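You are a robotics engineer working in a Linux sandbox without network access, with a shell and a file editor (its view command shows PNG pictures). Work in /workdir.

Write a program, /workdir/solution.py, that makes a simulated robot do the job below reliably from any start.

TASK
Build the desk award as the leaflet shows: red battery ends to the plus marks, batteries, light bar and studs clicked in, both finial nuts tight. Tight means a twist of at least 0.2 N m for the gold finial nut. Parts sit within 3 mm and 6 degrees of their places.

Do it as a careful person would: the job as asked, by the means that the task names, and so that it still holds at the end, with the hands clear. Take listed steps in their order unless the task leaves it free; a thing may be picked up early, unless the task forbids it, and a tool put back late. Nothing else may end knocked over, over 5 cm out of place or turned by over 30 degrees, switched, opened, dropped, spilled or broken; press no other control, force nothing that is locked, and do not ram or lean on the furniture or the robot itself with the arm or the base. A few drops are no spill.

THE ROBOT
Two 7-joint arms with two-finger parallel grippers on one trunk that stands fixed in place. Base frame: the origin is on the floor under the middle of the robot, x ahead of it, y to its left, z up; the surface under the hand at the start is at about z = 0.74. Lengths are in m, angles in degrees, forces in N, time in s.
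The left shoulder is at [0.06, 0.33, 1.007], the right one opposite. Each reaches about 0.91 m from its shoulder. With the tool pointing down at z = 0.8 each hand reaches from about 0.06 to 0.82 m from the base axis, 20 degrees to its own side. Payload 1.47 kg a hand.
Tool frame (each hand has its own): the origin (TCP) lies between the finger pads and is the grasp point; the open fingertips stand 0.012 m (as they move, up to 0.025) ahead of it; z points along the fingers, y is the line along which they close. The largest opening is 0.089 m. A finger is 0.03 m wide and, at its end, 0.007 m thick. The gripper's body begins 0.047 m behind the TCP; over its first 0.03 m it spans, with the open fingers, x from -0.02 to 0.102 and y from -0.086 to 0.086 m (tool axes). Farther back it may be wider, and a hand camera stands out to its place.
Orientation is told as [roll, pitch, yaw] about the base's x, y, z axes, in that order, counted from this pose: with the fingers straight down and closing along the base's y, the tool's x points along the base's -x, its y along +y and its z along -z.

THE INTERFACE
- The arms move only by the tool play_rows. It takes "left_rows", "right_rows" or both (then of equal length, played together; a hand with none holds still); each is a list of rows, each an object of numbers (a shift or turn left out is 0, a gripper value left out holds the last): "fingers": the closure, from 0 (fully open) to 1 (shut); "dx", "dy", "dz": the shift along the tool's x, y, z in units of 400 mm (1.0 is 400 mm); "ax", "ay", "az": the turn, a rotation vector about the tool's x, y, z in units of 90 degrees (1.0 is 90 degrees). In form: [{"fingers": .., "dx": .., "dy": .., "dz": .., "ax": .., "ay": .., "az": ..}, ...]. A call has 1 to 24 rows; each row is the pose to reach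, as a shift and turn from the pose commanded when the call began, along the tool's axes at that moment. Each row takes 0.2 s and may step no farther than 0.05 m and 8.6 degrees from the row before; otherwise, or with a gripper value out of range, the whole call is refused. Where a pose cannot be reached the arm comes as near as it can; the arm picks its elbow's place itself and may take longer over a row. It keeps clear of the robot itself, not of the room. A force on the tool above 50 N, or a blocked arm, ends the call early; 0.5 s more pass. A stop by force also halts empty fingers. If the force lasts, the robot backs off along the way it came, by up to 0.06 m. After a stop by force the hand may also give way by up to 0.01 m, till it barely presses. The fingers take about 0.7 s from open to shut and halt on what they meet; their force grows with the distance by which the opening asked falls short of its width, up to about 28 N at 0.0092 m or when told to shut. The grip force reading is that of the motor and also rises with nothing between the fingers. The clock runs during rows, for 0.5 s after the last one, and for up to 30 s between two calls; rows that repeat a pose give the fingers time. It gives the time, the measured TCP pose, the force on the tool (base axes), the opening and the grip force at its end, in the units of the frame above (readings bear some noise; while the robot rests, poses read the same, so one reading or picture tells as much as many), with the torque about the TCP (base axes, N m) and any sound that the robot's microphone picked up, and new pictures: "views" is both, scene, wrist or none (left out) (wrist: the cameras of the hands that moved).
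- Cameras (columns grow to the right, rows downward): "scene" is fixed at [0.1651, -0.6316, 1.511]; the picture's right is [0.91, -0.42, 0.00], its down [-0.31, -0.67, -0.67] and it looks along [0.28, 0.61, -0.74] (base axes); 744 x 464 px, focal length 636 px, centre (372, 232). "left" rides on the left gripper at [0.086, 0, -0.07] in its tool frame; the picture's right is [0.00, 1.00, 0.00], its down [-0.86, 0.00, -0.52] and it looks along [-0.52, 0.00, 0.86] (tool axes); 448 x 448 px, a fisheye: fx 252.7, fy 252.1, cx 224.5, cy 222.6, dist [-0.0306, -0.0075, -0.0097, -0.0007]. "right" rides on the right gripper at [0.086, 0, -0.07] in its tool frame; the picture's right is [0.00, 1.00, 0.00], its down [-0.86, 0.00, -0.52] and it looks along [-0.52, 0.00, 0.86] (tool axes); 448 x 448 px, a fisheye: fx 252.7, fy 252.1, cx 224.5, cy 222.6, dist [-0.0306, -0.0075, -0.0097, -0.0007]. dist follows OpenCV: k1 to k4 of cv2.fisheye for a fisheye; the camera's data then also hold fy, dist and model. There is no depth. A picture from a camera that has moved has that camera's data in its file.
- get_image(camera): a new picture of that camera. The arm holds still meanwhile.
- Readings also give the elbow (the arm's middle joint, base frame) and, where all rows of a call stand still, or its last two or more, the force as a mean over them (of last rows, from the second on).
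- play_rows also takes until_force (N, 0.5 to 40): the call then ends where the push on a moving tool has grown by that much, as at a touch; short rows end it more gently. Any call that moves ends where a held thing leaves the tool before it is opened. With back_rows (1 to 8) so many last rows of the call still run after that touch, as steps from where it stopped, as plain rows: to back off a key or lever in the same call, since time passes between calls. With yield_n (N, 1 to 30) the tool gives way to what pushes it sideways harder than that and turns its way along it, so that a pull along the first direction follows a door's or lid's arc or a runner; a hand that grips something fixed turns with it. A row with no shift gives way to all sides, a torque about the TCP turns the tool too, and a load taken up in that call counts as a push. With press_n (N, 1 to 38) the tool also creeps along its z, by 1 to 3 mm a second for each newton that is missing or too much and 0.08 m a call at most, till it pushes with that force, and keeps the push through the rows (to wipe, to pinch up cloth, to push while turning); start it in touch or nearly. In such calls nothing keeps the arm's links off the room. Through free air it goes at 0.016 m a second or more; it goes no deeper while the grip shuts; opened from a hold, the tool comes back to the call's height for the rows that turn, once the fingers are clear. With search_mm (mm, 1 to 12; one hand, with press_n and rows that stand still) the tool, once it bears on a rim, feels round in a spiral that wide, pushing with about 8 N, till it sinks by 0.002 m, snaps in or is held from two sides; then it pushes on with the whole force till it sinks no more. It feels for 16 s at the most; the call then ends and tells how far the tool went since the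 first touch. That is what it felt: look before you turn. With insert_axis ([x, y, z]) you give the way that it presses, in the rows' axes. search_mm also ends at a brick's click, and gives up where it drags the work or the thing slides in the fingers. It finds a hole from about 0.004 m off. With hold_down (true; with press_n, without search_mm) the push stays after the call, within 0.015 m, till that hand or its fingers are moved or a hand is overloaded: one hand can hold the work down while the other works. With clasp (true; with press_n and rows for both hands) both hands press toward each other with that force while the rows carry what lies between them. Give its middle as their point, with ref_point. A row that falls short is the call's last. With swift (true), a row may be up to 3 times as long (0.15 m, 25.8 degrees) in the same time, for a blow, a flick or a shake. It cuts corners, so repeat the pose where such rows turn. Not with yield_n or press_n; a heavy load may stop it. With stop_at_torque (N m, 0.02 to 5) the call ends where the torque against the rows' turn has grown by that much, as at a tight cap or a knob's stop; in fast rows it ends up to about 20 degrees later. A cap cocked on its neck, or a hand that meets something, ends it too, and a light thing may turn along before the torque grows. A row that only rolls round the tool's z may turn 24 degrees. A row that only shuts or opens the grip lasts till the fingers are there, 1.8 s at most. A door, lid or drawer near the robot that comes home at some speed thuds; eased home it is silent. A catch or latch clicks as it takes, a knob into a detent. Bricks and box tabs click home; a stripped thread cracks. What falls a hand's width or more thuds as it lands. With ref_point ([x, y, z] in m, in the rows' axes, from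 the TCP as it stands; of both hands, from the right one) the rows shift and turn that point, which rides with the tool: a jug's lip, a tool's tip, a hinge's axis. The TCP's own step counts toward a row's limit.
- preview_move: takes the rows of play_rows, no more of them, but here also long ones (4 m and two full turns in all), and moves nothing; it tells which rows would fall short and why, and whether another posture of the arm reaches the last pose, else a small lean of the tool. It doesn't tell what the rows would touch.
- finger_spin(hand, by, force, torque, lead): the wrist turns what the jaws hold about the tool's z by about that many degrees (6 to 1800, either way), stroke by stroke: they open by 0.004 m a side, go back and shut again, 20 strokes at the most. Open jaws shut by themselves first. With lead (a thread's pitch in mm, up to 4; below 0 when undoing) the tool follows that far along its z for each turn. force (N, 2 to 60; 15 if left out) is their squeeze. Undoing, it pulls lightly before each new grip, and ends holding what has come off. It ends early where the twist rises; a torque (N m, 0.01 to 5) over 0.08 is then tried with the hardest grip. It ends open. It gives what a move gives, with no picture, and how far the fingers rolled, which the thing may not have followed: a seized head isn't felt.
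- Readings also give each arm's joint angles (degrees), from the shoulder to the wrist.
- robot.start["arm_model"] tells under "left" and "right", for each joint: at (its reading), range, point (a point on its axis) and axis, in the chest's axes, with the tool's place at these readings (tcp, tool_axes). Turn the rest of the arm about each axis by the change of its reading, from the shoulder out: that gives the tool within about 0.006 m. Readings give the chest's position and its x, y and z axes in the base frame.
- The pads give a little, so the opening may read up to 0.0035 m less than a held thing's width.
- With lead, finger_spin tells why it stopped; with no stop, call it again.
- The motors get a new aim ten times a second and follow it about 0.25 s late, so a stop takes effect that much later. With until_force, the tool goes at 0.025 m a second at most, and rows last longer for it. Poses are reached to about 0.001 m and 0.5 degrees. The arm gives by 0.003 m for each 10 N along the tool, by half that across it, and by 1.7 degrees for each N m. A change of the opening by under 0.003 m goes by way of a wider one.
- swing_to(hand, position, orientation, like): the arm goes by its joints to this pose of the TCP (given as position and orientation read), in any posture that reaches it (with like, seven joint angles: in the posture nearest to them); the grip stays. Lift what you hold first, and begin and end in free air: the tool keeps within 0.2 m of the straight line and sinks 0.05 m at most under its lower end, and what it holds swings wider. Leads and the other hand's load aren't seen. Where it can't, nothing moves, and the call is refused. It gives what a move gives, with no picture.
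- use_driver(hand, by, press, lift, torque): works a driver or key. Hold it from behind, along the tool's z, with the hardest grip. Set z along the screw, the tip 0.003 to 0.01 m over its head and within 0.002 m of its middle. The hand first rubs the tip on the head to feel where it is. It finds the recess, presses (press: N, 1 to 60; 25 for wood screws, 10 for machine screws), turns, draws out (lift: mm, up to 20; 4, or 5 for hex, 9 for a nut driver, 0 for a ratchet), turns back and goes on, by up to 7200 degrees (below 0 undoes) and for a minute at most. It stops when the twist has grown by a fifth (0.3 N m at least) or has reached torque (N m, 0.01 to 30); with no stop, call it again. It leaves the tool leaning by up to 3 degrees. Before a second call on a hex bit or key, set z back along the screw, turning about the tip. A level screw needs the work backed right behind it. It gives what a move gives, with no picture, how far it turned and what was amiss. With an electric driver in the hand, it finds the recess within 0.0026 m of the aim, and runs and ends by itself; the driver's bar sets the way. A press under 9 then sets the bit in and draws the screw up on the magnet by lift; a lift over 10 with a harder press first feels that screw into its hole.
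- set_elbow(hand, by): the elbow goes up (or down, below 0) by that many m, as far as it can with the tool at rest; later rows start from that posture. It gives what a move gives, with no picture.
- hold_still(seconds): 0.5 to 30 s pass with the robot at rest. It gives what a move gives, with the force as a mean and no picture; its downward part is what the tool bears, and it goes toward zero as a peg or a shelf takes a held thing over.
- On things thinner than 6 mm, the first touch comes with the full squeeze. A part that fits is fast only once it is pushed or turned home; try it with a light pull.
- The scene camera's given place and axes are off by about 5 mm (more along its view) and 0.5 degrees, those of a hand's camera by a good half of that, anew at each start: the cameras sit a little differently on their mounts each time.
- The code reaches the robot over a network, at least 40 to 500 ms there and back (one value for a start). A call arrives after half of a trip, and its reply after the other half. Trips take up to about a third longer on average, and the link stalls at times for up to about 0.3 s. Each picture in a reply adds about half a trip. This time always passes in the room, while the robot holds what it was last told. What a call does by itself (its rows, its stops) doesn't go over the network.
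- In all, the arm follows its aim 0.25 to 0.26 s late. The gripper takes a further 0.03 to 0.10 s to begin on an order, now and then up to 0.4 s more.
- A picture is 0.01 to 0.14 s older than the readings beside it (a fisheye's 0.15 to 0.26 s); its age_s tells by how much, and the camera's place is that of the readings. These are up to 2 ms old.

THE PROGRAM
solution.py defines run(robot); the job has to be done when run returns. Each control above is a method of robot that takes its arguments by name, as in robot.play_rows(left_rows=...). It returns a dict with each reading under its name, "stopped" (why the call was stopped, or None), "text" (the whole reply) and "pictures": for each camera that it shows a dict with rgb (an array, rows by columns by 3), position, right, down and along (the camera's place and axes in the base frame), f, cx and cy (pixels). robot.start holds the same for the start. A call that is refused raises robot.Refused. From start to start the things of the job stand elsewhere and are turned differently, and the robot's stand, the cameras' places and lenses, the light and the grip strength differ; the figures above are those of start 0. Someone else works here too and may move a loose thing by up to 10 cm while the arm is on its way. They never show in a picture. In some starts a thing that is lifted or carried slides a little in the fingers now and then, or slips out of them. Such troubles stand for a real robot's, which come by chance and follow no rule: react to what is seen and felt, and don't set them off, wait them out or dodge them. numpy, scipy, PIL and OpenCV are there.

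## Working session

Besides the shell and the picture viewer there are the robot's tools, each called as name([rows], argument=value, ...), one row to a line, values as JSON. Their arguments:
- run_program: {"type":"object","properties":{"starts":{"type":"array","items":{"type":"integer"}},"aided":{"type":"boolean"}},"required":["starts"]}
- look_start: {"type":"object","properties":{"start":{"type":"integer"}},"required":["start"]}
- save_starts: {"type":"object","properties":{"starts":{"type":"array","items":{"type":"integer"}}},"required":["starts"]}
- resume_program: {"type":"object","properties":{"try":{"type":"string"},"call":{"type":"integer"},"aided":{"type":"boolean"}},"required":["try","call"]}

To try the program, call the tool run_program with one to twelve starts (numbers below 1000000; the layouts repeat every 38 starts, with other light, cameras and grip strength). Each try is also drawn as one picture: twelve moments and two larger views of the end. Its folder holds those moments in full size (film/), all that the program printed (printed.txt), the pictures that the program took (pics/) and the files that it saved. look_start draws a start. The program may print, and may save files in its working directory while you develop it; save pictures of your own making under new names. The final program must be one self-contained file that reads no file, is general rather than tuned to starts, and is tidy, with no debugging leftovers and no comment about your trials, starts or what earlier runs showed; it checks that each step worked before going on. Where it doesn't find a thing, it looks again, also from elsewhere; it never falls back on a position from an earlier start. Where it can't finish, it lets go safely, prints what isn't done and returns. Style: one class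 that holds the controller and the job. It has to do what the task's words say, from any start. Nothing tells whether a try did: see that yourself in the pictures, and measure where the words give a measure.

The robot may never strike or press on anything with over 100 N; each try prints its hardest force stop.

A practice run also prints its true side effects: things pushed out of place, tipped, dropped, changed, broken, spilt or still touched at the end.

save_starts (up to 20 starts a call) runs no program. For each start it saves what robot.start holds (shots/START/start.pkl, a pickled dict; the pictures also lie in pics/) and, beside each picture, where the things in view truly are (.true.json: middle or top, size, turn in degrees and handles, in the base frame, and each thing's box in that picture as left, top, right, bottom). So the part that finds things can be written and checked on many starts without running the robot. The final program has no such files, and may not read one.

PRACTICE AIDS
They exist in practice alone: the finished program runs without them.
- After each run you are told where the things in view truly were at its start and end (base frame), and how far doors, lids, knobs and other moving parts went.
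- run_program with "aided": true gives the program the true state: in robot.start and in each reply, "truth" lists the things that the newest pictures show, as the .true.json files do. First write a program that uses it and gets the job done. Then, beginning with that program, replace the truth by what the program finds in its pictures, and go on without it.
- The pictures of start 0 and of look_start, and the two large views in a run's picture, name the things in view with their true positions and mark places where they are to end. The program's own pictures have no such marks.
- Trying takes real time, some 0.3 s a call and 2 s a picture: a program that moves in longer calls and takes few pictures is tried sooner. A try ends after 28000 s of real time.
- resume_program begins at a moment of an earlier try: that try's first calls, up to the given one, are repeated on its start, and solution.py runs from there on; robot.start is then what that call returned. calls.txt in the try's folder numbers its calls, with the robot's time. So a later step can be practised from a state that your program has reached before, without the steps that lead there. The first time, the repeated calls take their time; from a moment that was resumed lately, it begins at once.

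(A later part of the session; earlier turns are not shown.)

View /workdir/tmp/a.png

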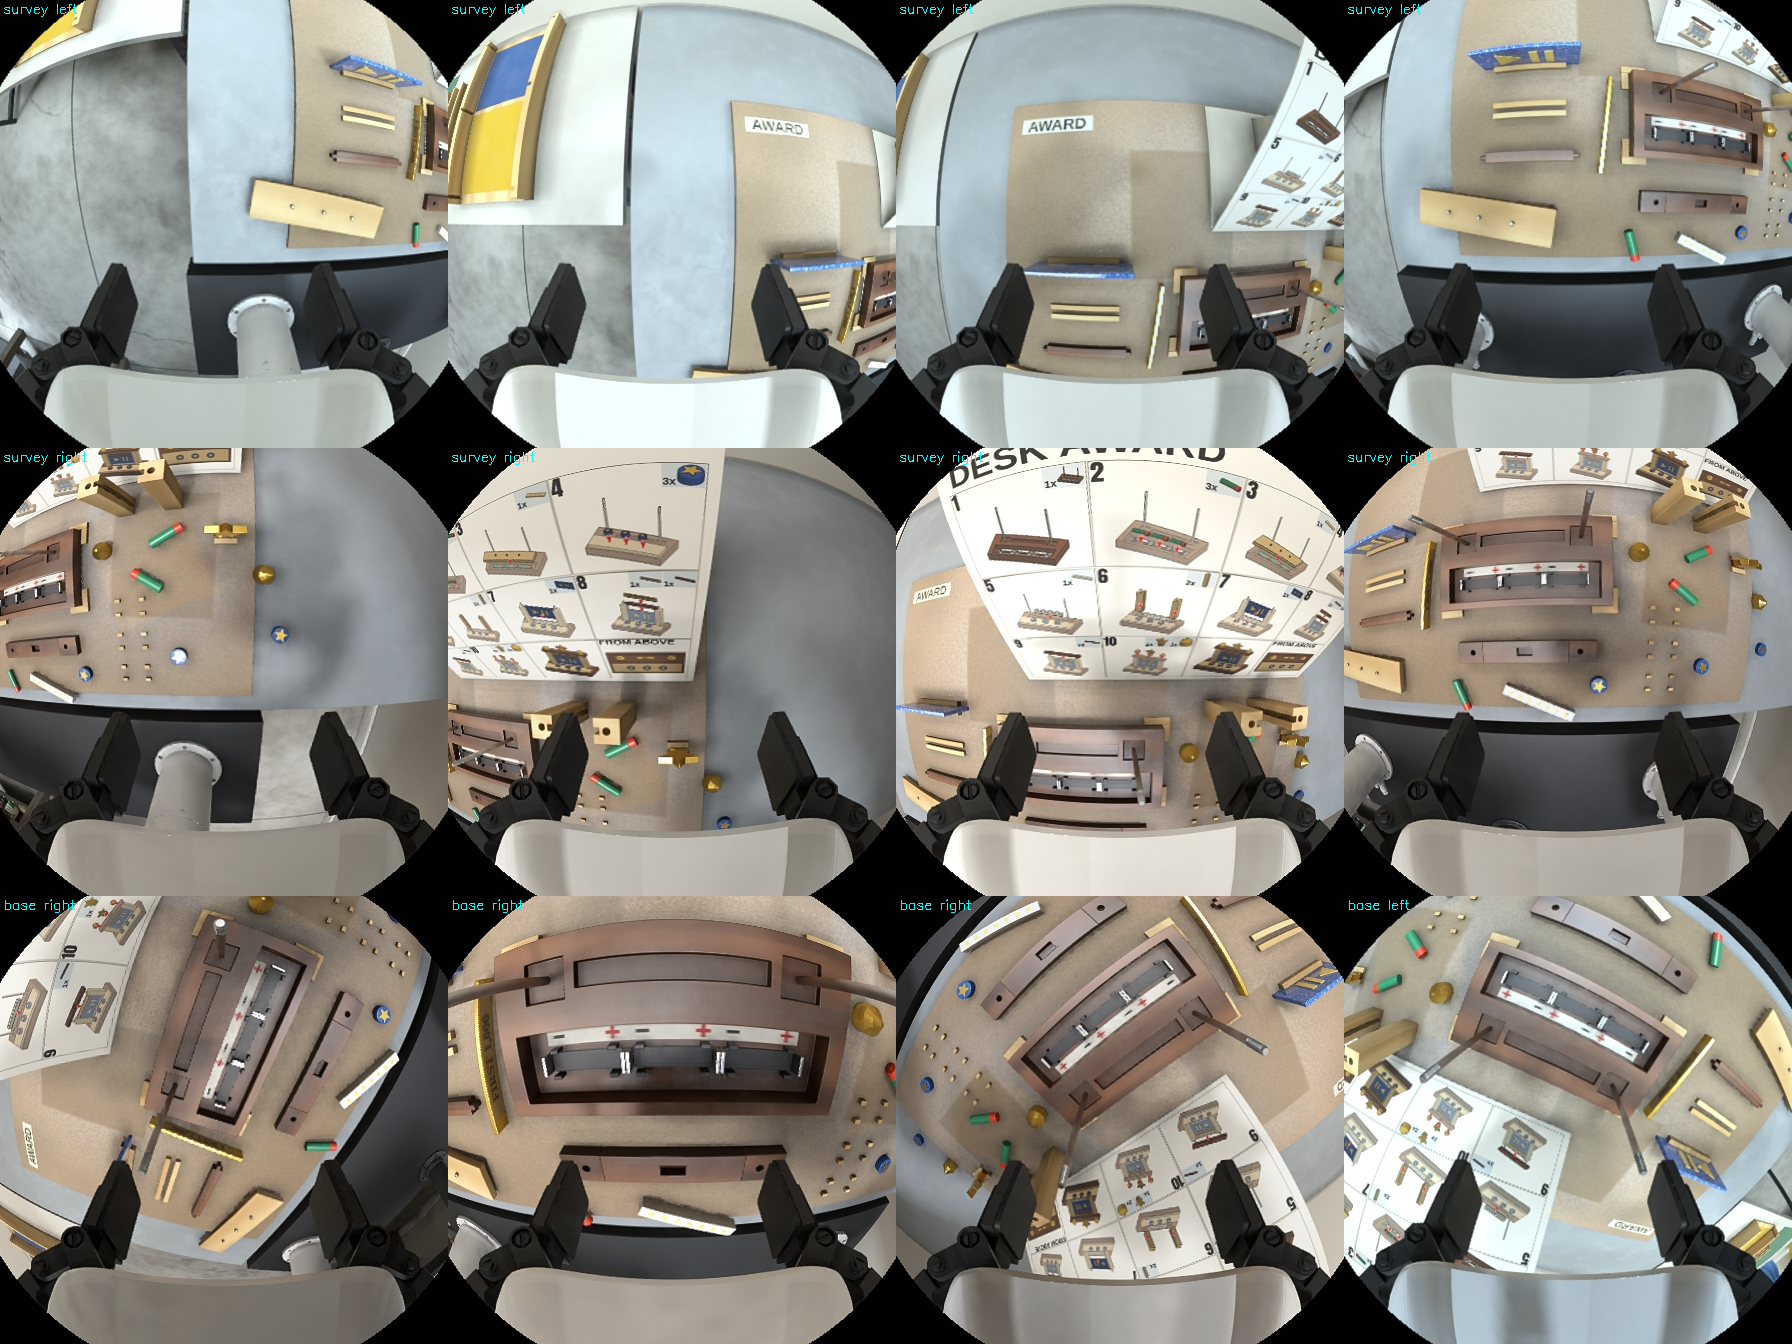

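```bash
cd /workdir && ls -la . src dev runs | head -120 && wc -l src/* dev/*.py
```

```text
.:
total 88
drwxr-xr-x 10 agent agent  4096 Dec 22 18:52 .
drwxr-xr-x 22 root  root   4096 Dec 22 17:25 ..
drwxr-xr-x  2 agent agent  4096 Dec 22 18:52 __pycache__
drwxr-xr-x  2 agent agent  4096 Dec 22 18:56 dev
drwxr-xr-x  2 agent agent  4096 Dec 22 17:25 pics
drwxr-xr-x 15 agent agent  4096 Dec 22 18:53 runs
drwxr-xr-x 40 agent agent  4096 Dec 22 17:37 shots
-rw-r--r--  1 agent agent 41638 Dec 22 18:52 solution.py
drwxr-xr-x  2 agent agent  4096 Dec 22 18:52 src
drwxr-xr-x  3 agent agent  4096 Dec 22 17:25 start0
drwxr-xr-x  2 agent agent  4096 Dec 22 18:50 tmp

dev:
total 64
drwxr-xr-x  2 agent agent 4096 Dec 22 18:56 .
drwxr-xr-x 10 agent agent 4096 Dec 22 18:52 ..
-rw-r--r--  1 agent agent 2016 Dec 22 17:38 cam.py
-rw-r--r--  1 agent agent 1316 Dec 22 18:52 devbase.py
-rw-r--r--  1 agent agent 1434 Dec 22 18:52 epi_data.py
-rw-r--r--  1 agent agent 1764 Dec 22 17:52 fit0.py
-rw-r--r--  1 agent agent 3575 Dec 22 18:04 fitbase.py
-rw-r--r--  1 agent agent 1143 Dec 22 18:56 ld.py
-rwxr-xr-x  1 agent agent  328 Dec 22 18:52 mk.sh
-rw-r--r--  1 agent agent 4451 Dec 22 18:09 mo.py
-rw-r--r--  1 agent agent  830 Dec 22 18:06 pv.py
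-rw-r--r--  1 agent agent  360 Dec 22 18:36 t_geom.py
-rw-r--r--  1 agent agent 1512 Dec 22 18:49 t_plan.py
-rw-r--r--  1 agent agent  535 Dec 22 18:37 truth.py
-rw-r--r--  1 agent agent  525 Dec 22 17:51 vz.py

runs:
total 60
drwxr-xr-x 15 agent agent 4096 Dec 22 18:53 .
drwxr-xr-x 10 agent agent 4096 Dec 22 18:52 ..
drwxr-xr-x  3 agent agent 4096 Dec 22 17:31 002_start1
drwxr-xr-x  4 agent agent 4096 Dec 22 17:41 004_start0
drwxr-xr-x  4 agent agent 4096 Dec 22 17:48 005_start12
drwxr-xr-x  4 agent agent 4096 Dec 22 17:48 005_start14
drwxr-xr-x  4 agent agent 4096 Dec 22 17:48 005_start31
drwxr-xr-x  4 agent agent 4096 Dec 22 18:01 006_start31
drwxr-xr-x  4 agent agent 4096 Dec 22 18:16 007_start31
drwxr-xr-x  4 agent agent 4096 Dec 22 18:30 008_start107
drwxr-xr-x  4 agent agent 4096 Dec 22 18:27 008_start31
drwxr-xr-x  4 agent agent 4096 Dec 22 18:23 008_start69
drwxr-xr-x  4 agent agent 4096 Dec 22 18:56 009_start38
drwxr-xr-x  4 agent agent 4096 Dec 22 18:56 009_start39
drwxr-xr-x  4 agent agent 4096 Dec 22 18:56 009_start41

src:
total 52
drwxr-xr-x  2 agent agent  4096 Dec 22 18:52 .
drwxr-xr-x 10 agent agent  4096 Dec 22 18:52 ..
-rw-r--r--  1 agent agent 16280 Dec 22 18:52 a_geom.py
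-rw-r--r--  1 agent agent  6311 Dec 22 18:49 b_motion.py
-rw-r--r--  1 agent agent 12782 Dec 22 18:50 c_plan.py
-rw-r--r--  1 agent agent  3435 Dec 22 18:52 d_look.py
  347 src/a_geom.py
  124 src/b_motion.py
  219 src/c_plan.py
   58 src/d_look.py
   45 dev/cam.py
   23 dev/devbase.py
   24 dev/epi_data.py
   39 dev/fit0.py
   67 dev/fitbase.py
   20 dev/ld.py
   86 dev/mo.py
   17 dev/pv.py
    5 dev/t_geom.py
   21 dev/t_plan.py
    8 dev/truth.py
   10 dev/vz.py
 1113 total
```

```bash
cd /workdir && cat src/a_geom.py
```

```text
"""Builds the desk award with both arms, guided by the two hand cameras.

Lengths are in mm and angles in degrees; a pose is a 4 x 4 matrix in the robot's base frame.
"""

import functools
import math
from types import SimpleNamespace

import cv2
import numpy as np
from scipy.spatial import ConvexHull
from scipy.spatial.transform import Rotation

X, Y, Z = np.eye(3)


# ---------------------------------------------------------------- poses

def frame(position=(0, 0, 0), turn=(0, 0, 0)):
    pose = np.eye(4)
    pose[:3, :3] = cv2.Rodrigues(np.radians(np.array(turn, float)))[0]
    pose[:3, 3] = position
    return pose


def turn_of(pose):
    return Rotation.from_matrix(pose[:3, :3]).as_rotvec(degrees=True)


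def inverse(pose):
    back = np.eye(4)
    back[:3, :3] = pose[:3, :3].T
    back[:3, 3] = -pose[:3, 3] @ pose[:3, :3]
    return back


def carry(pose, points):
    """The points, given in the frame of one pose or of a stack of poses, in the outer frame."""
    points = np.asarray(points, float)
    shift = pose[..., None, :3, 3] if points.ndim > 1 else pose[..., :3, 3]
    return points @ np.swapaxes(pose[..., :3, :3], -1, -2) + shift


def moved(pose, shift):
    pose = pose.copy()
    pose[..., :3, 3] += shift
    return pose


def length(vectors):
    return np.sqrt(np.sum(np.square(vectors), axis=-1))


def unit(vectors):
    return vectors / (length(vectors)[..., None] + 1e-12)


def wrap(angle):
    return (angle + 180) % 360 - 180


def bearing(vector):
    return np.degrees(np.arctan2(vector[..., 1], vector[..., 0]))


def slant(vectors):
    """The angle between unit vectors and straight up."""
    return np.degrees(np.arccos(np.clip(vectors[..., 2], -1, 1)))


def lean_of(up):
    """The shortest turn that takes straight up to this unit vector."""
    return unit(np.cross(Z, up) + 1e-9 * X) * slant(up)


def tool_pose(position, heading, lean=(0, 0, 0)):
    """A tool that points down with its camera toward the heading, and is then leaned."""
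    return frame(position, lean) @ frame(turn=heading * Z) @ frame(turn=180 * X)


def heading_and_lean(tool):
    lean = lean_of(-tool[:3, 2])
    return float(bearing(frame(turn=-lean)[:3, :3] @ tool[:3, 0])), lean


# ---------------------------------------------------------------- shapes

GREEN, RED, BLUE, GOLD, MAPLE, WALNUT, WHITE, DARK, STEEL = range(9)


def convex(corners, colour=-1):
    corners = np.array(corners, float)
    hull = ConvexHull(corners)
    normals = hull.equations[:, :3]
    edges = [(*corners[np.delete(hull.simplices[i], k)], normals[i], normals[j])
             for i, beside in enumerate(hull.neighbors) for k, j in enumerate(beside)
             if j > i and normals[i] @ normals[j] < 0.9999]
    return SimpleNamespace(colour=colour, planes=np.unique(hull.equations.round(5), axis=0), edges=edges,
                           corners=corners, triangles=corners[hull.simplices], normals=normals)


def prism(outline, span, colour=-1, axis=2):
    return convex([np.insert(np.array(point, float), axis, end) for point in outline for end in span], colour)


def box(xs, ys, zs, colour=-1):
    return prism([(x, y) for x in xs for y in ys], zs, colour)


def circle(radius, centre=(0, 0), sides=24):
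    angles = np.radians(np.arange(sides) * 360 / sides)
    return np.stack([np.cos(angles), np.sin(angles)], 1) * radius + centre


def star(outer, inner, centre, span, colour, axis):
    tips, notches = circle(outer, sides=10)[:, ::-1], circle(inner, sides=10)[:, ::-1]
    return [prism(np.array([tips[k], notches[k - 1], notches[k + 1], -0.3 * notches[k]]) + centre, span, colour, axis)
            for k in range(0, 10, 2)]


def around(centre, size):
    return centre - size / 2, centre + size / 2


def material(solid, points):
    """The colour of the stuff at each point, or -1 for air."""
    found = np.full(points.shape[:-1], -1)
    for block in solid.blocks + solid.hollows:
        found[(points @ block.planes[:, :3].T + block.planes[:, 3]).max(-1) < 0] = block.colour
    return found


def shape(blocks, hollows=(), step=3.0):
    """A union of convex blocks less convex hollows, with points sampled on its faces and its edges."""
    solid = SimpleNamespace(blocks=list(blocks), hollows=list(hollows))
    faces, edges = [], []
    for block in solid.blocks + solid.hollows:
        sign = 1 if block.colour >= 0 else -1
        for (a, b, c), normal in zip(block.triangles, block.normals):
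            count = math.ceil(length(np.cross(b - a, c - a)) / step ** 2)
            u, v = (np.outer([0.754878, 0.569840], np.arange(count) + len(faces)) + 0.5) % 1
            u, v = np.where(u + v > 1, [1 - u, 1 - v], [u, v])
            faces += [[a + i * (b - a) + j * (c - a), sign * normal] for i, j in zip(u, v)]
        for a, b, one, other in block.edges:
            count = max(1, round(length(b - a) / step))
            edges += [[a + (b - a) * (k + 0.5) / count, unit(b - a), sign * one, sign * other] for k in range(count)]
    skin, normals = np.array(faces).transpose(1, 0, 2)
    colours = material(solid, skin - 0.05 * normals)
    bare = (colours >= 0) & (material(solid, skin + 0.05 * normals) < 0)
    solid.skin, solid.normals, solid.colours = skin[bare], normals[bare], colours[bare]

    points, tangents, one, other = np.array(edges).transpose(1, 0, 2)
    ring = circle(1, sides=24)[1::2]
    ring = ring[:, :1] * one[:, None] + ring[:, 1:] * np.cross(tangents, one)[:, None]
    stuff = material(solid, points[:, None] + 0.3 * ring)
    air = (stuff < 0).sum(1)
    rounded = np.sum(one * other, 1) > 0.8
    two_coloured = stuff.max(1) != np.where(stuff < 0, 99, stuff).min(1)
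    real = (air > 0) & (air < 12) & ((air != 6) | two_coloured | rounded)
    real[np.setdiff1d(np.arange(len(points)), np.unique(points.round(1), axis=0, return_index=True)[1])] = False
    solid.edge, solid.tangent, solid.rounded = points[real], tangents[real], rounded[real]
    solid.sides = np.stack([one, other], 1)[real]
    solid.outward = unit(np.sum(ring * (stuff < 0)[..., None], 1))[real]
    solid.cloud = np.vstack([solid.skin[::2], solid.edge])
    corners = np.vstack([block.corners for block in solid.blocks])
    solid.corners = corners[ConvexHull(corners).vertices]
    solid.bounds = np.stack([corners.min(0), corners.max(0)])
    return solid


# ---------------------------------------------------------------- the kit

def half_turns(*axes):
    return [frame()] + [frame(turn=180 * axis) for axis in axes]


def steps_about(axis, count):
    return [frame(turn=axis * 360 * k / count) for k in range(count)]


def pinch(axis, width, spots, bites, fitting=True):
    """Grips across an axis of a part: the pads cover one of the spots, their tips a bite past it."""
    return SimpleNamespace(axis=np.array(axis, float), width=width, spots=spots, bites=bites, fitting=fitting)


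def kit():
    """The parts, each about its middle with x along its length, z up and its front toward -y."""
    along = lambda z, *xs: [(x, 0, z) for x in xs]
    level = lambda angle: (math.cos(math.radians(angle)), math.sin(math.radians(angle)), 0)
    part = lambda solid, alike, pinches, **more: SimpleNamespace(
        **{'solid': solid, 'alike': alike, 'pinches': pinches, 'tilts': 31, 'centred': False, 'rolls': (0,), 'clicks': 0, **more})
    return {
        'battery': part(
            shape([prism(circle(7), (-25, 13), GREEN, 0), prism(circle(7), (13, 25), RED, 0)], step=2.5),
            steps_about(X, 60), [pinch(Y, 14, along(0, 0), (4, 2.5)), pinch(Y, 14, along(0, -14, 14), (4, 2), False),
                                 pinch(X, 50, along(0, 0), (4, 1.5), False)],
            tilts=9, centred=True, clicks=12),
        'cover': part(
            shape([box((-108, 108), (-28, 28), (-6.5, 5.5), MAPLE)]
                  + [box((-99, 99), around(y, 4), (-11.5, -6), MAPLE) for y in (-21, 21)]
                  + [prism(circle(2, (x, 0), 12), (5, 11.5), STEEL) for x in (-50, 0, 50)], step=6),
            half_turns(Z), [pinch(Y, 56, along(0, 0, -25, 25), (4, 2)), pinch(Y, 56, along(0, -55, 55), (4,), False)]),
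        'stud': part(
            shape([prism(circle(12), (-5.5, 4.5), BLUE)] + star(9.5, 4.3, (0, 0), (4, 5.5), GOLD, 2),
                  [prism(circle(2.5, sides=12), (-5.5, 2))], step=2),
            steps_about(Z, 5), [pinch(level(angle), 24, along(0, 0), (3.8, 2, -0.7)) for angle in range(0, 36, 9)],
            clicks=10),
        'light bar': part(
            shape([box((-54, 54), (-7.5, 7.5), (-8, 8), WHITE)]
                  + [box(around(x, 5), (-2.5, 2.5), (7, 8), GOLD) for x in range(-42, 43, 14)], step=4),
            half_turns(Z), [pinch(Y, 15, along(4, 18, 15, 21), (2.5,)), pinch(Y, 15, along(0, 0, -38, 38), (4,), False),
                            pinch(Z, 16, along(0, -38, 38), (4,), False)],
            tilts=1, centred=True, rolls=(-6, 6), clicks=22),
        'pillar': part(
            shape([box((-13, 13), (-13, 13), (-60, 60), MAPLE)],
                  [box((7, 13), (-3.6, 3.6), (-60, 60)), prism(circle(3.7, sides=12), (-60, 60))], step=4),
            half_turns(X), [pinch(axis, 26, [(0, 0, 40)], (14, 22, 8)) for axis in (Y, X)]
            + [pinch(axis, 26, [(0, 0, -40), (0, 0, 0)], (8,), False) for axis in (Y, X)]),
        'blue panel': part(
            shape([box((-67.5, 67.5), (-2, 4), (-35, 35), BLUE),
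                   prism([(-38, -19), (-38, 19), (-6, 0)], (-4, -1), GOLD, 1)]
                  + [box(around(x, 10), (-4, -1), (-20, 20), GOLD) for x in (10, 29)], step=5),
            [frame()], [pinch(Y, 8, along(25, 0), (12, 6)), pinch(Z, 70, along(0, -45, 45), (3,), False)]),
        'rail': part(
            shape([box((-61, 61), (-8, 8), (-6.5, 6.5), WALNUT), box((-67.5, 67.5), (-3, 3), (-6.5, 6.5), WALNUT)], step=4),
            half_turns(Z, X, Y), [pinch(Y, 16, along(0, 0, -20, 20), (4, 1)), pinch(Y, 16, along(0, -44, 44), (4,), False),
                                  pinch(Z, 13, along(0, -44, 44), (5,), False)]),
        'name panel': part(
            shape([box((-67.5, 67.5), (-3, 3), (-10.5, 10.5), GOLD)], step=4),
            [frame()], [pinch(Y, 6, along(4, 0, -20, 20), (9, 3)), pinch(Y, 6, along(0, -48, 48), (7,), False),
                        pinch(Z, 21, along(0, -48, 48), (2,), False)]),
        'beam': part(
            shape([box((-98, 98), (-15, 15), (-7, 7), WALNUT)],
                  [box((-10, 10), (-5.7, 5.7), (-3, 7))] + [prism(circle(3.7, (x, 0), 12), (-7, 7)) for x in (-75, 75)], step=4),
            half_turns(Z), [pinch(Y, 30, along(0, 0, -20, 20), (4.5, 2)), pinch(Y, 30, along(0, -60, 60), (4.5,), False),
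                            pinch(Z, 14, along(0, -60, 60), (8,), False)]),
        'crest': part(
            shape(star(27, 12.5, (0, 4.5), (-5, 5), GOLD, 1)
                  + [box((-9, 9), (-5, 5), (-31.5, -17), GOLD), box((-5, 5), (-5, 5), (-18, 0), GOLD)], step=2.5),
            half_turns(Z), [pinch(Y, 10, along(8, 0), (8, 2)), pinch(X, 18, along(-28, 0), (3.5,), False)]),
        'nut': part(
            shape([convex([(*point, z) for radius, z in ((13.5, -14), (13.5, 1), (1, 14))
                           for point in circle(radius, sides=12)], GOLD)],
                  [prism(circle(3.5, sides=12), (-14, -2))], step=2),
            steps_about(Z, 36), [pinch(Y, 26.5, along(-6, 0), (5, 1.5))], tilts=1, centred=True),
    }


def award_base():
    """The base and its two rods, about the middle of its top face."""
    return shape(
        [box((-60, 60), (-115, 115), (-30, 0), WALNUT), box(around(-8.6, 12.6), (-85, 85), (-18, -16.5), WHITE)]
        + [prism(circle(2.75, (31, y), 12), (-6, 137), STEEL) for y in (-75, 75)],
        [box(around(-26, 48), (-100, 100), (-16.5, 0)), box(around(31, 16.5), (-55.5, 55.5), (-6, 0))]
        + [box(around(31, 28), around(y, 28), (-5, 0)) for y in (-75, 75)], step=6)


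def tray():
    """What is fixed to the mat round the base: pegs, stands and corner stops."""
    blocks = [box(around(x + side, 5), around(y, 8), (-30, -25), MAPLE)
              for x in (-68, -119, -169) for side in (-10.5, 10.5) for y in (-176, -214)]
    blocks += [box(around(x + side, 8), around(y, span), (-30, -19.5), MAPLE)
               for x, y, span, apart in ((5, 250, 100, 7.5), (74, 250, 100, 8.5), (25, -330, 30, 9.5))
               for side in (-apart, apart)]
    blocks += [box((x * sx, 71 * sx), (y * sy, 126 * sy), (-30, -20), MAPLE)
               for sx in (-1, 1) for sy in (-1, 1) for x, y in ((61, 96), (41, 116))]
    return shape(blocks, step=5)


# The leaflet's steps: the part, its place from the middle of the base's top face, its turn about the upright.
STEPS = (
    [('battery', (-26, y, -9.5), -90) for y in (0, 57, -57)]
    + [('cover', (-26, 0, 6.5), -90)]
    + [('stud', (-26, y, 17.5), -90) for y in (0, 50, -50)]
    + [('light bar', (31, 0, 2), -90), ('pillar', (31, 75, 55), -90), ('pillar', (31, -75, 55), 90),
       ('blue panel', (31, 0, 44.5), -90), ('rail', (31, 0, 86.5), -90), ('name panel', (31, 0, 103.5), -90),
       ('beam', (31, 0, 122), -90), ('crest', (31, 0, 150.5), -90)]
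    + [('nut', (31, y, 143), -90) for y in (75, -75)])

BASE_TOP, MAT_TOP, TABLE_TOP = 779.0, 749.0, 740.0
MAT = ((-210, 320), (-368, 368))
LEAFLET = SimpleNamespace(foot=127, ys=(-343, 77), run=149, rise=257)
MAP_CORNER, MAP_SIZE = np.array([100, -680]), (800, 1340)
MARGINS = np.array([1, 3, 6, 14])

# ---------------------------------------------------------------- the robot

HANDS = ('left', 'right')
SIDE = {'left': 1, 'right': -1}
SHOULDER = {hand: np.array([60.0, 330 * SIDE[hand], 1007]) for hand in HANDS}
WIDEST = 88.8
CAMERA = np.array([86.0, 0, -70])


def tip_reach(opening):
    """How far the fingertips stand ahead of the TCP."""
    return math.sqrt(55 ** 2 - (opening / 2 - 9.0) ** 2) - 30.0


def hand_boxes(opening, shut=None):
    """Boxes (low and high corner, for y >= 0) round a hand whose fingers may close from opening to shut."""
    shut = opening if shut is None else shut
    inner, outer, tip, back = shut / 2, opening / 2, tip_reach(shut), tip_reach(opening)
    swing = math.asin((outer - 9.0) / 55) + math.radians(25)
    return np.array([
        [(-15, inner, back - 9), (15, outer + 7, tip)],
        [(-15, inner, back - 36), (15, outer + 14, tip - 9)],
        [(-18, inner, back - 52), (18, outer + 24, tip - 32)],
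        [(-18, inner, back - 70), (18, outer + 34, tip - 50)],
        [(-20, 20, -100), (20, 44 + 48 * math.sin(swing), -82 + 48 * math.cos(swing))],
        [(-24, -1, -80), (24, 42, -47)],
        [(-37, -1, -150), (37, 54, -70)],
        [(-56, -1, -123), (-30, 30, -82)],
        [(72, -1, -102), (112, 13, -64)],
        [(36, -1, -130), (80, 4, -85)],
        [(-55, -1, -330), (55, 55, -150)]], float)


@functools.lru_cache(64)
def hand_points(opening, shut, coarse=False):
    """Points on the faces of the hand's boxes; coarse: only on the fingertips and the outer corners."""
    points = []
    steps = (5, 99, 99, 99, 99, 99, 99, 99, 99, 99, 999) if coarse else (3, 5, 6, 6, 6, 6, 7, 6, 5, 4, 14)
    for (low, high), step in zip(hand_boxes(opening, shut), steps):
        axes = [np.linspace(a, b, math.ceil((b - a) / step) + 1) for a, b in zip(low, high)]
        grid = np.stack(np.meshgrid(*axes), -1).reshape(-1, 3)
        outer = (grid[:, 2] == high[2]) if coarse else (grid == high).any(1) | (grid == low)[:, :2].any(1)
        points.append(grid[outer & (grid[:, 1] >= -1)])
    points = np.vstack(points)
    return np.vstack([points, points * (1, -1, 1)])


def gap(boxes, pose, points):
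    """How near the points come to the boxes of a hand at this pose."""
    x, y, z = carry(inverse(pose), points).T
    apart = [np.maximum(boxes[:, 0, k, None] - values, values - boxes[:, 1, k, None])
             for k, values in enumerate((x, np.abs(y), z))]
    return float(np.maximum(np.maximum(apart[0], apart[1]), apart[2]).min())


def leeway(relief, points):
    """The least height of the points over each layer of a height map."""
    x = np.clip((points[..., 0] - MAP_CORNER[0] + 0.5).astype(int), 0, MAP_SIZE[0] - 1)
    y = np.clip((points[..., 1] - MAP_CORNER[1] + 0.5).astype(int), 0, MAP_SIZE[1] - 1)
    return (points[..., 2] - 0.1 * relief.reshape(len(relief), -1)[:, x * MAP_SIZE[1] + y]).min(-1)
```

```bash
cd /workdir && cat src/b_motion.py src/d_look.py
```

```text
class AwardBuilder:
    """Finds the parts, plans the grips and builds the award; a setback is raised as RuntimeError."""

    def __init__(self, robot):
        self.robot = robot
        self.state = robot.start
        self.kit = kit()
        self.base = SimpleNamespace(name='base', solid=award_base(), pose=None)
        self.tray = tray()
        self.loose, self.placed = [], []
        self.held = dict.fromkeys(HANDS)
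        self.mount = {hand: np.zeros(6) for hand in HANDS}
        self.grips = {name: self.list_grips(kind) for name, kind in self.kit.items()}
        self.heard = ''

    # ------------------------------------------------------------ moving

    def call(self, control, **arguments):
        reply = getattr(self.robot, control)(**arguments)
        if 'left_position' in reply:
            self.state = reply
        self.heard += ' %s' % reply.get('heard', '')
        return reply

    def tool(self, hand):
        pose = frame(1000 * np.array(self.state[hand + '_position']))
        turn = Rotation.from_euler('xyz', self.state[hand + '_orientation'], degrees=True)
        pose[:3, :3] = turn.as_matrix() * (-1, 1, -1)
        return pose

    def opening(self, hand):
        return float(np.clip(1000 * self.state[hand + '_grip_width'], 0, WIDEST))

    def play(self, hand, poses, opening=None, stride=45, **options):
        """Takes the tool through the poses along straight lines and returns the last reply."""
        poses, views = list(poses), options.pop('views', None)
        while poses:
            here = last = self.tool(hand)
            rows = []
            while poses and len(rows) < 24:
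                shift, turn = poses[0][:3, 3] - last[:3, 3], turn_of(inverse(last) @ poses[0])
                count = math.ceil(max(length(shift) / stride, length(turn) / 8, 1) - 1e-6)
                last = poses.pop(0) if count == 1 else moved(last @ frame(turn=turn / count), shift / count)
                step = inverse(here) @ last
                values = [*step[:3, 3] / 400, *turn_of(step) / 90]
                rows.append(dict(zip(('dx', 'dy', 'dz', 'ax', 'ay', 'az'), map(float, values))))
                if opening is not None:
                    rows[-1]['fingers'] = float(np.clip(1 - opening / WIDEST, 0, 1))
            if views and not poses:
                options['views'] = views
            reply = self.call('play_rows', **{hand + '_rows': rows}, **options)
            headway = inverse(here) @ self.tool(hand)
            if reply['stopped'] or poses and length(headway[:3, 3]) + length(turn_of(headway)) < 1:
                break
        return reply

    def go(self, hand, poses, opening=None, **options):
        """Plays a move through free air and makes sure that it has arrived."""
        reply = self.play(hand, poses, opening, **options)
        if reply['stopped']:
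            raise RuntimeError(reply['stopped'])
        miss = inverse(self.tool(hand)) @ poses[-1]
        if length(miss[:3, 3]) > 15 or length(turn_of(miss)) > 5:
            raise RuntimeError('the %s arm falls short' % hand)
        return reply

    def settle(self, hand, target, within=0.35):
        for _ in range(4):
            miss = inverse(self.tool(hand)) @ target
            if np.abs(miss[:3, 3]).max() < within and np.abs(turn_of(miss)).max() < within:
                break
            self.go(hand, [target] * 3, stride=15)

    def twist(self, hand):
        """The heading of the camera, counted from straight away from the shoulder, as the wrist is wound."""
        tool = self.tool(hand)
        joint = SIDE[hand] * self.state[hand + '_joint angles'][6]
        return joint + wrap(heading_and_lean(tool)[0] - bearing(tool[:3, 3] - SHOULDER[hand]) - joint)

    def arc(self, hand, target):
        """Poses from here to the target that go round the shoulder and never wind the wrist past its stop."""
        ends = []
        for pose in (self.tool(hand), target):
            heading, lean = heading_and_lean(pose)
            out = pose[:3, 3] - SHOULDER[hand]
            ends.append(np.array([length(out[:2]), bearing(out), out[2], wrap(heading - bearing(out)), *lean]))
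        ends[0][3] = self.twist(hand)
        change = ends[1] - ends[0]
        distance = math.hypot(change[0], math.radians(change[1]) * max(ends[0][0], ends[1][0]))
        count = math.ceil(max(distance / 40, (abs(change[1] + change[3]) + length(change[4:])) / 7.5, 1))
        return [tool_pose(SHOULDER[hand] + carry(frame(turn=around_z * Z), (radius, 0, z)), around_z + twist, lean)
                for radius, around_z, z, twist, *lean in np.linspace(*ends, count + 1)]

    def outline(self, hand, opening=None):
        """Points on the hand and on what it holds, in the tool's frame."""
        now, load = round(self.opening(hand)), self.held[hand]
        then = now if opening is None else round(opening)
        points = hand_points(max(now, then), min(now, then))
        return np.vstack([points, carry(load.grip, load.solid.cloud)]) if load else points

    def travel(self, hand, target, opening=None, **options):
        """Goes to the target over whatever stands in the way, rising and sinking upright at the ends."""
        relief, points, way = self.relief()[-1:], self.outline(hand, opening), self.arc(hand, target)
        needed = np.array([pose[2, 3] - min(0, leeway(relief, carry(pose, points))[0]) for pose in way])
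        apart = np.abs(np.subtract.outer(range(len(way)), range(len(way))))
        heights = (needed - 22 * np.maximum(apart - (len(way) > 3), 0)).max(1)
        over = [moved(pose, (height - pose[2, 3]) * Z) for pose, height in zip(way, heights)]
        if heights[0] > way[0][2, 3] + 1:
            over.insert(0, over[0])
        if heights[-1] > target[2, 3] + 1:
            drop = heights[-1] - target[2, 3]
            over += [moved(target, rest * Z) for rest in np.linspace(drop, 0, math.ceil(drop / 25) + 1)]
        return self.go(hand, over[1:] + [target] * 3, opening, **options)

    def park(self, hand):
        rest = tool_pose((310, 500 * SIDE[hand], 1030), 0)
        if length(self.tool(hand)[:3, 3] - rest[:3, 3]) > 40:
            self.travel(hand, rest)

    def use(self, hand):
        """Gets the other arm out of this one's way."""
        self.park(HANDS[hand == 'left'])

    # ------------------------------------------------------------ taking pictures

    def view_of(self, hand, reply):
        picture = reply['pictures'][hand]
        u, _, vt = np.linalg.svd(np.array([picture['right'], picture['down'], picture['along']], float).T)
        pose = frame(1000 * np.array(picture['position']))
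        pose[:3, :3] = u @ vt
        return SimpleNamespace(
            hand=hand, rgb=np.array(picture['rgb'], np.uint8), nominal=pose, tool=self.tool(hand),
            opening=self.opening(hand), focal=np.array([picture['f'], picture['fy']]),
            centre=np.array([picture['cx'], picture['cy']]), bend=np.array(picture['dist']))

    def look(self, hand, pose=None, opening=None):
        """A picture of the hand's camera, from this tool pose or from where the hand stands."""
        if pose is None:
            return self.view_of(hand, self.go(hand, [self.tool(hand)] * 2, views='wrist'))
        return self.view_of(hand, self.travel(hand, pose, opening, views='wrist'))

    @staticmethod
    def camera_at(position, heading, pitch=0):
        """The tool pose that has its camera at this place; at a pitch of 31 the camera looks straight down."""
        tool = tool_pose((0, 0, 0), heading) @ frame(turn=pitch * Y)
        return moved(tool, position - carry(tool, CAMERA))

    def raised(self, hand, tool, relief, opening=None):
        """The pose, lifted as far as it takes to keep hand and load well clear of everything."""
        return moved(tool, -min(0, leeway(relief[-1:], carry(tool, self.outline(hand, opening)))[0]) * Z)

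    def survey_views(self, hand):
        self.use(hand)
        side = SIDE[hand]
        return [self.look(hand, self.camera_at(np.array([x, y * side, 1090]), 0, pitch), WIDEST)
                for x, y, pitch in ((390, 400, 10), (560, 390, 31), (560, 130, 31), (370, 130, 15))]

    def base_views(self, hand):
        """Pictures of the base from three sides and two heights, which show how the camera sits on the hand."""
        self.use(hand)
        middle, relief, views = self.base.pose[:3, 3], self.relief(), []
        outward = bearing(middle - SHOULDER[hand])
        for heading, height, back in ((outward - 105, 1030, 50), (0, 915, 20), (outward + 105, 1030, 50)):
            for nearer in range(0, 200, 20):
                place = middle + carry(frame(turn=heading * Z), back * X) - carry(frame(turn=outward * Z), nearer * X)
                tool = self.raised(hand, self.camera_at(np.array([*place[:2], height]), heading), relief)
                if self.strain(hand, tool) < 3:
                    views.append(self.look(hand, tool))
                    break
        return views

    def close_views(self, hand, tool, opening):
        """Two pictures of what lies at a tool pose: one from the side of the way in, one from just short of it."""
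        relief = self.relief()
        hover = self.raised(hand, tool @ frame(-45 * Z), relief, opening)
        level = frame(turn=heading_and_lean(tool)[0] * Z)
        asides = [self.raised(hand, moved(hover, carry(level, shift)), relief, opening)
                  for shift in ((-60, 40, 10), (-60, -40, 10), (0, 60, 10), (0, -60, 10), (-70, 0, 10), (40, 40, 25), (40, -40, 25))]
        aside = min(enumerate(asides), key=lambda pair: pair[0] / 4 + pair[1][2, 3] / 30 + self.strain(hand, pair[1]))[1]
        return [self.look(hand, pose, opening) for pose in (aside, hover)]
```

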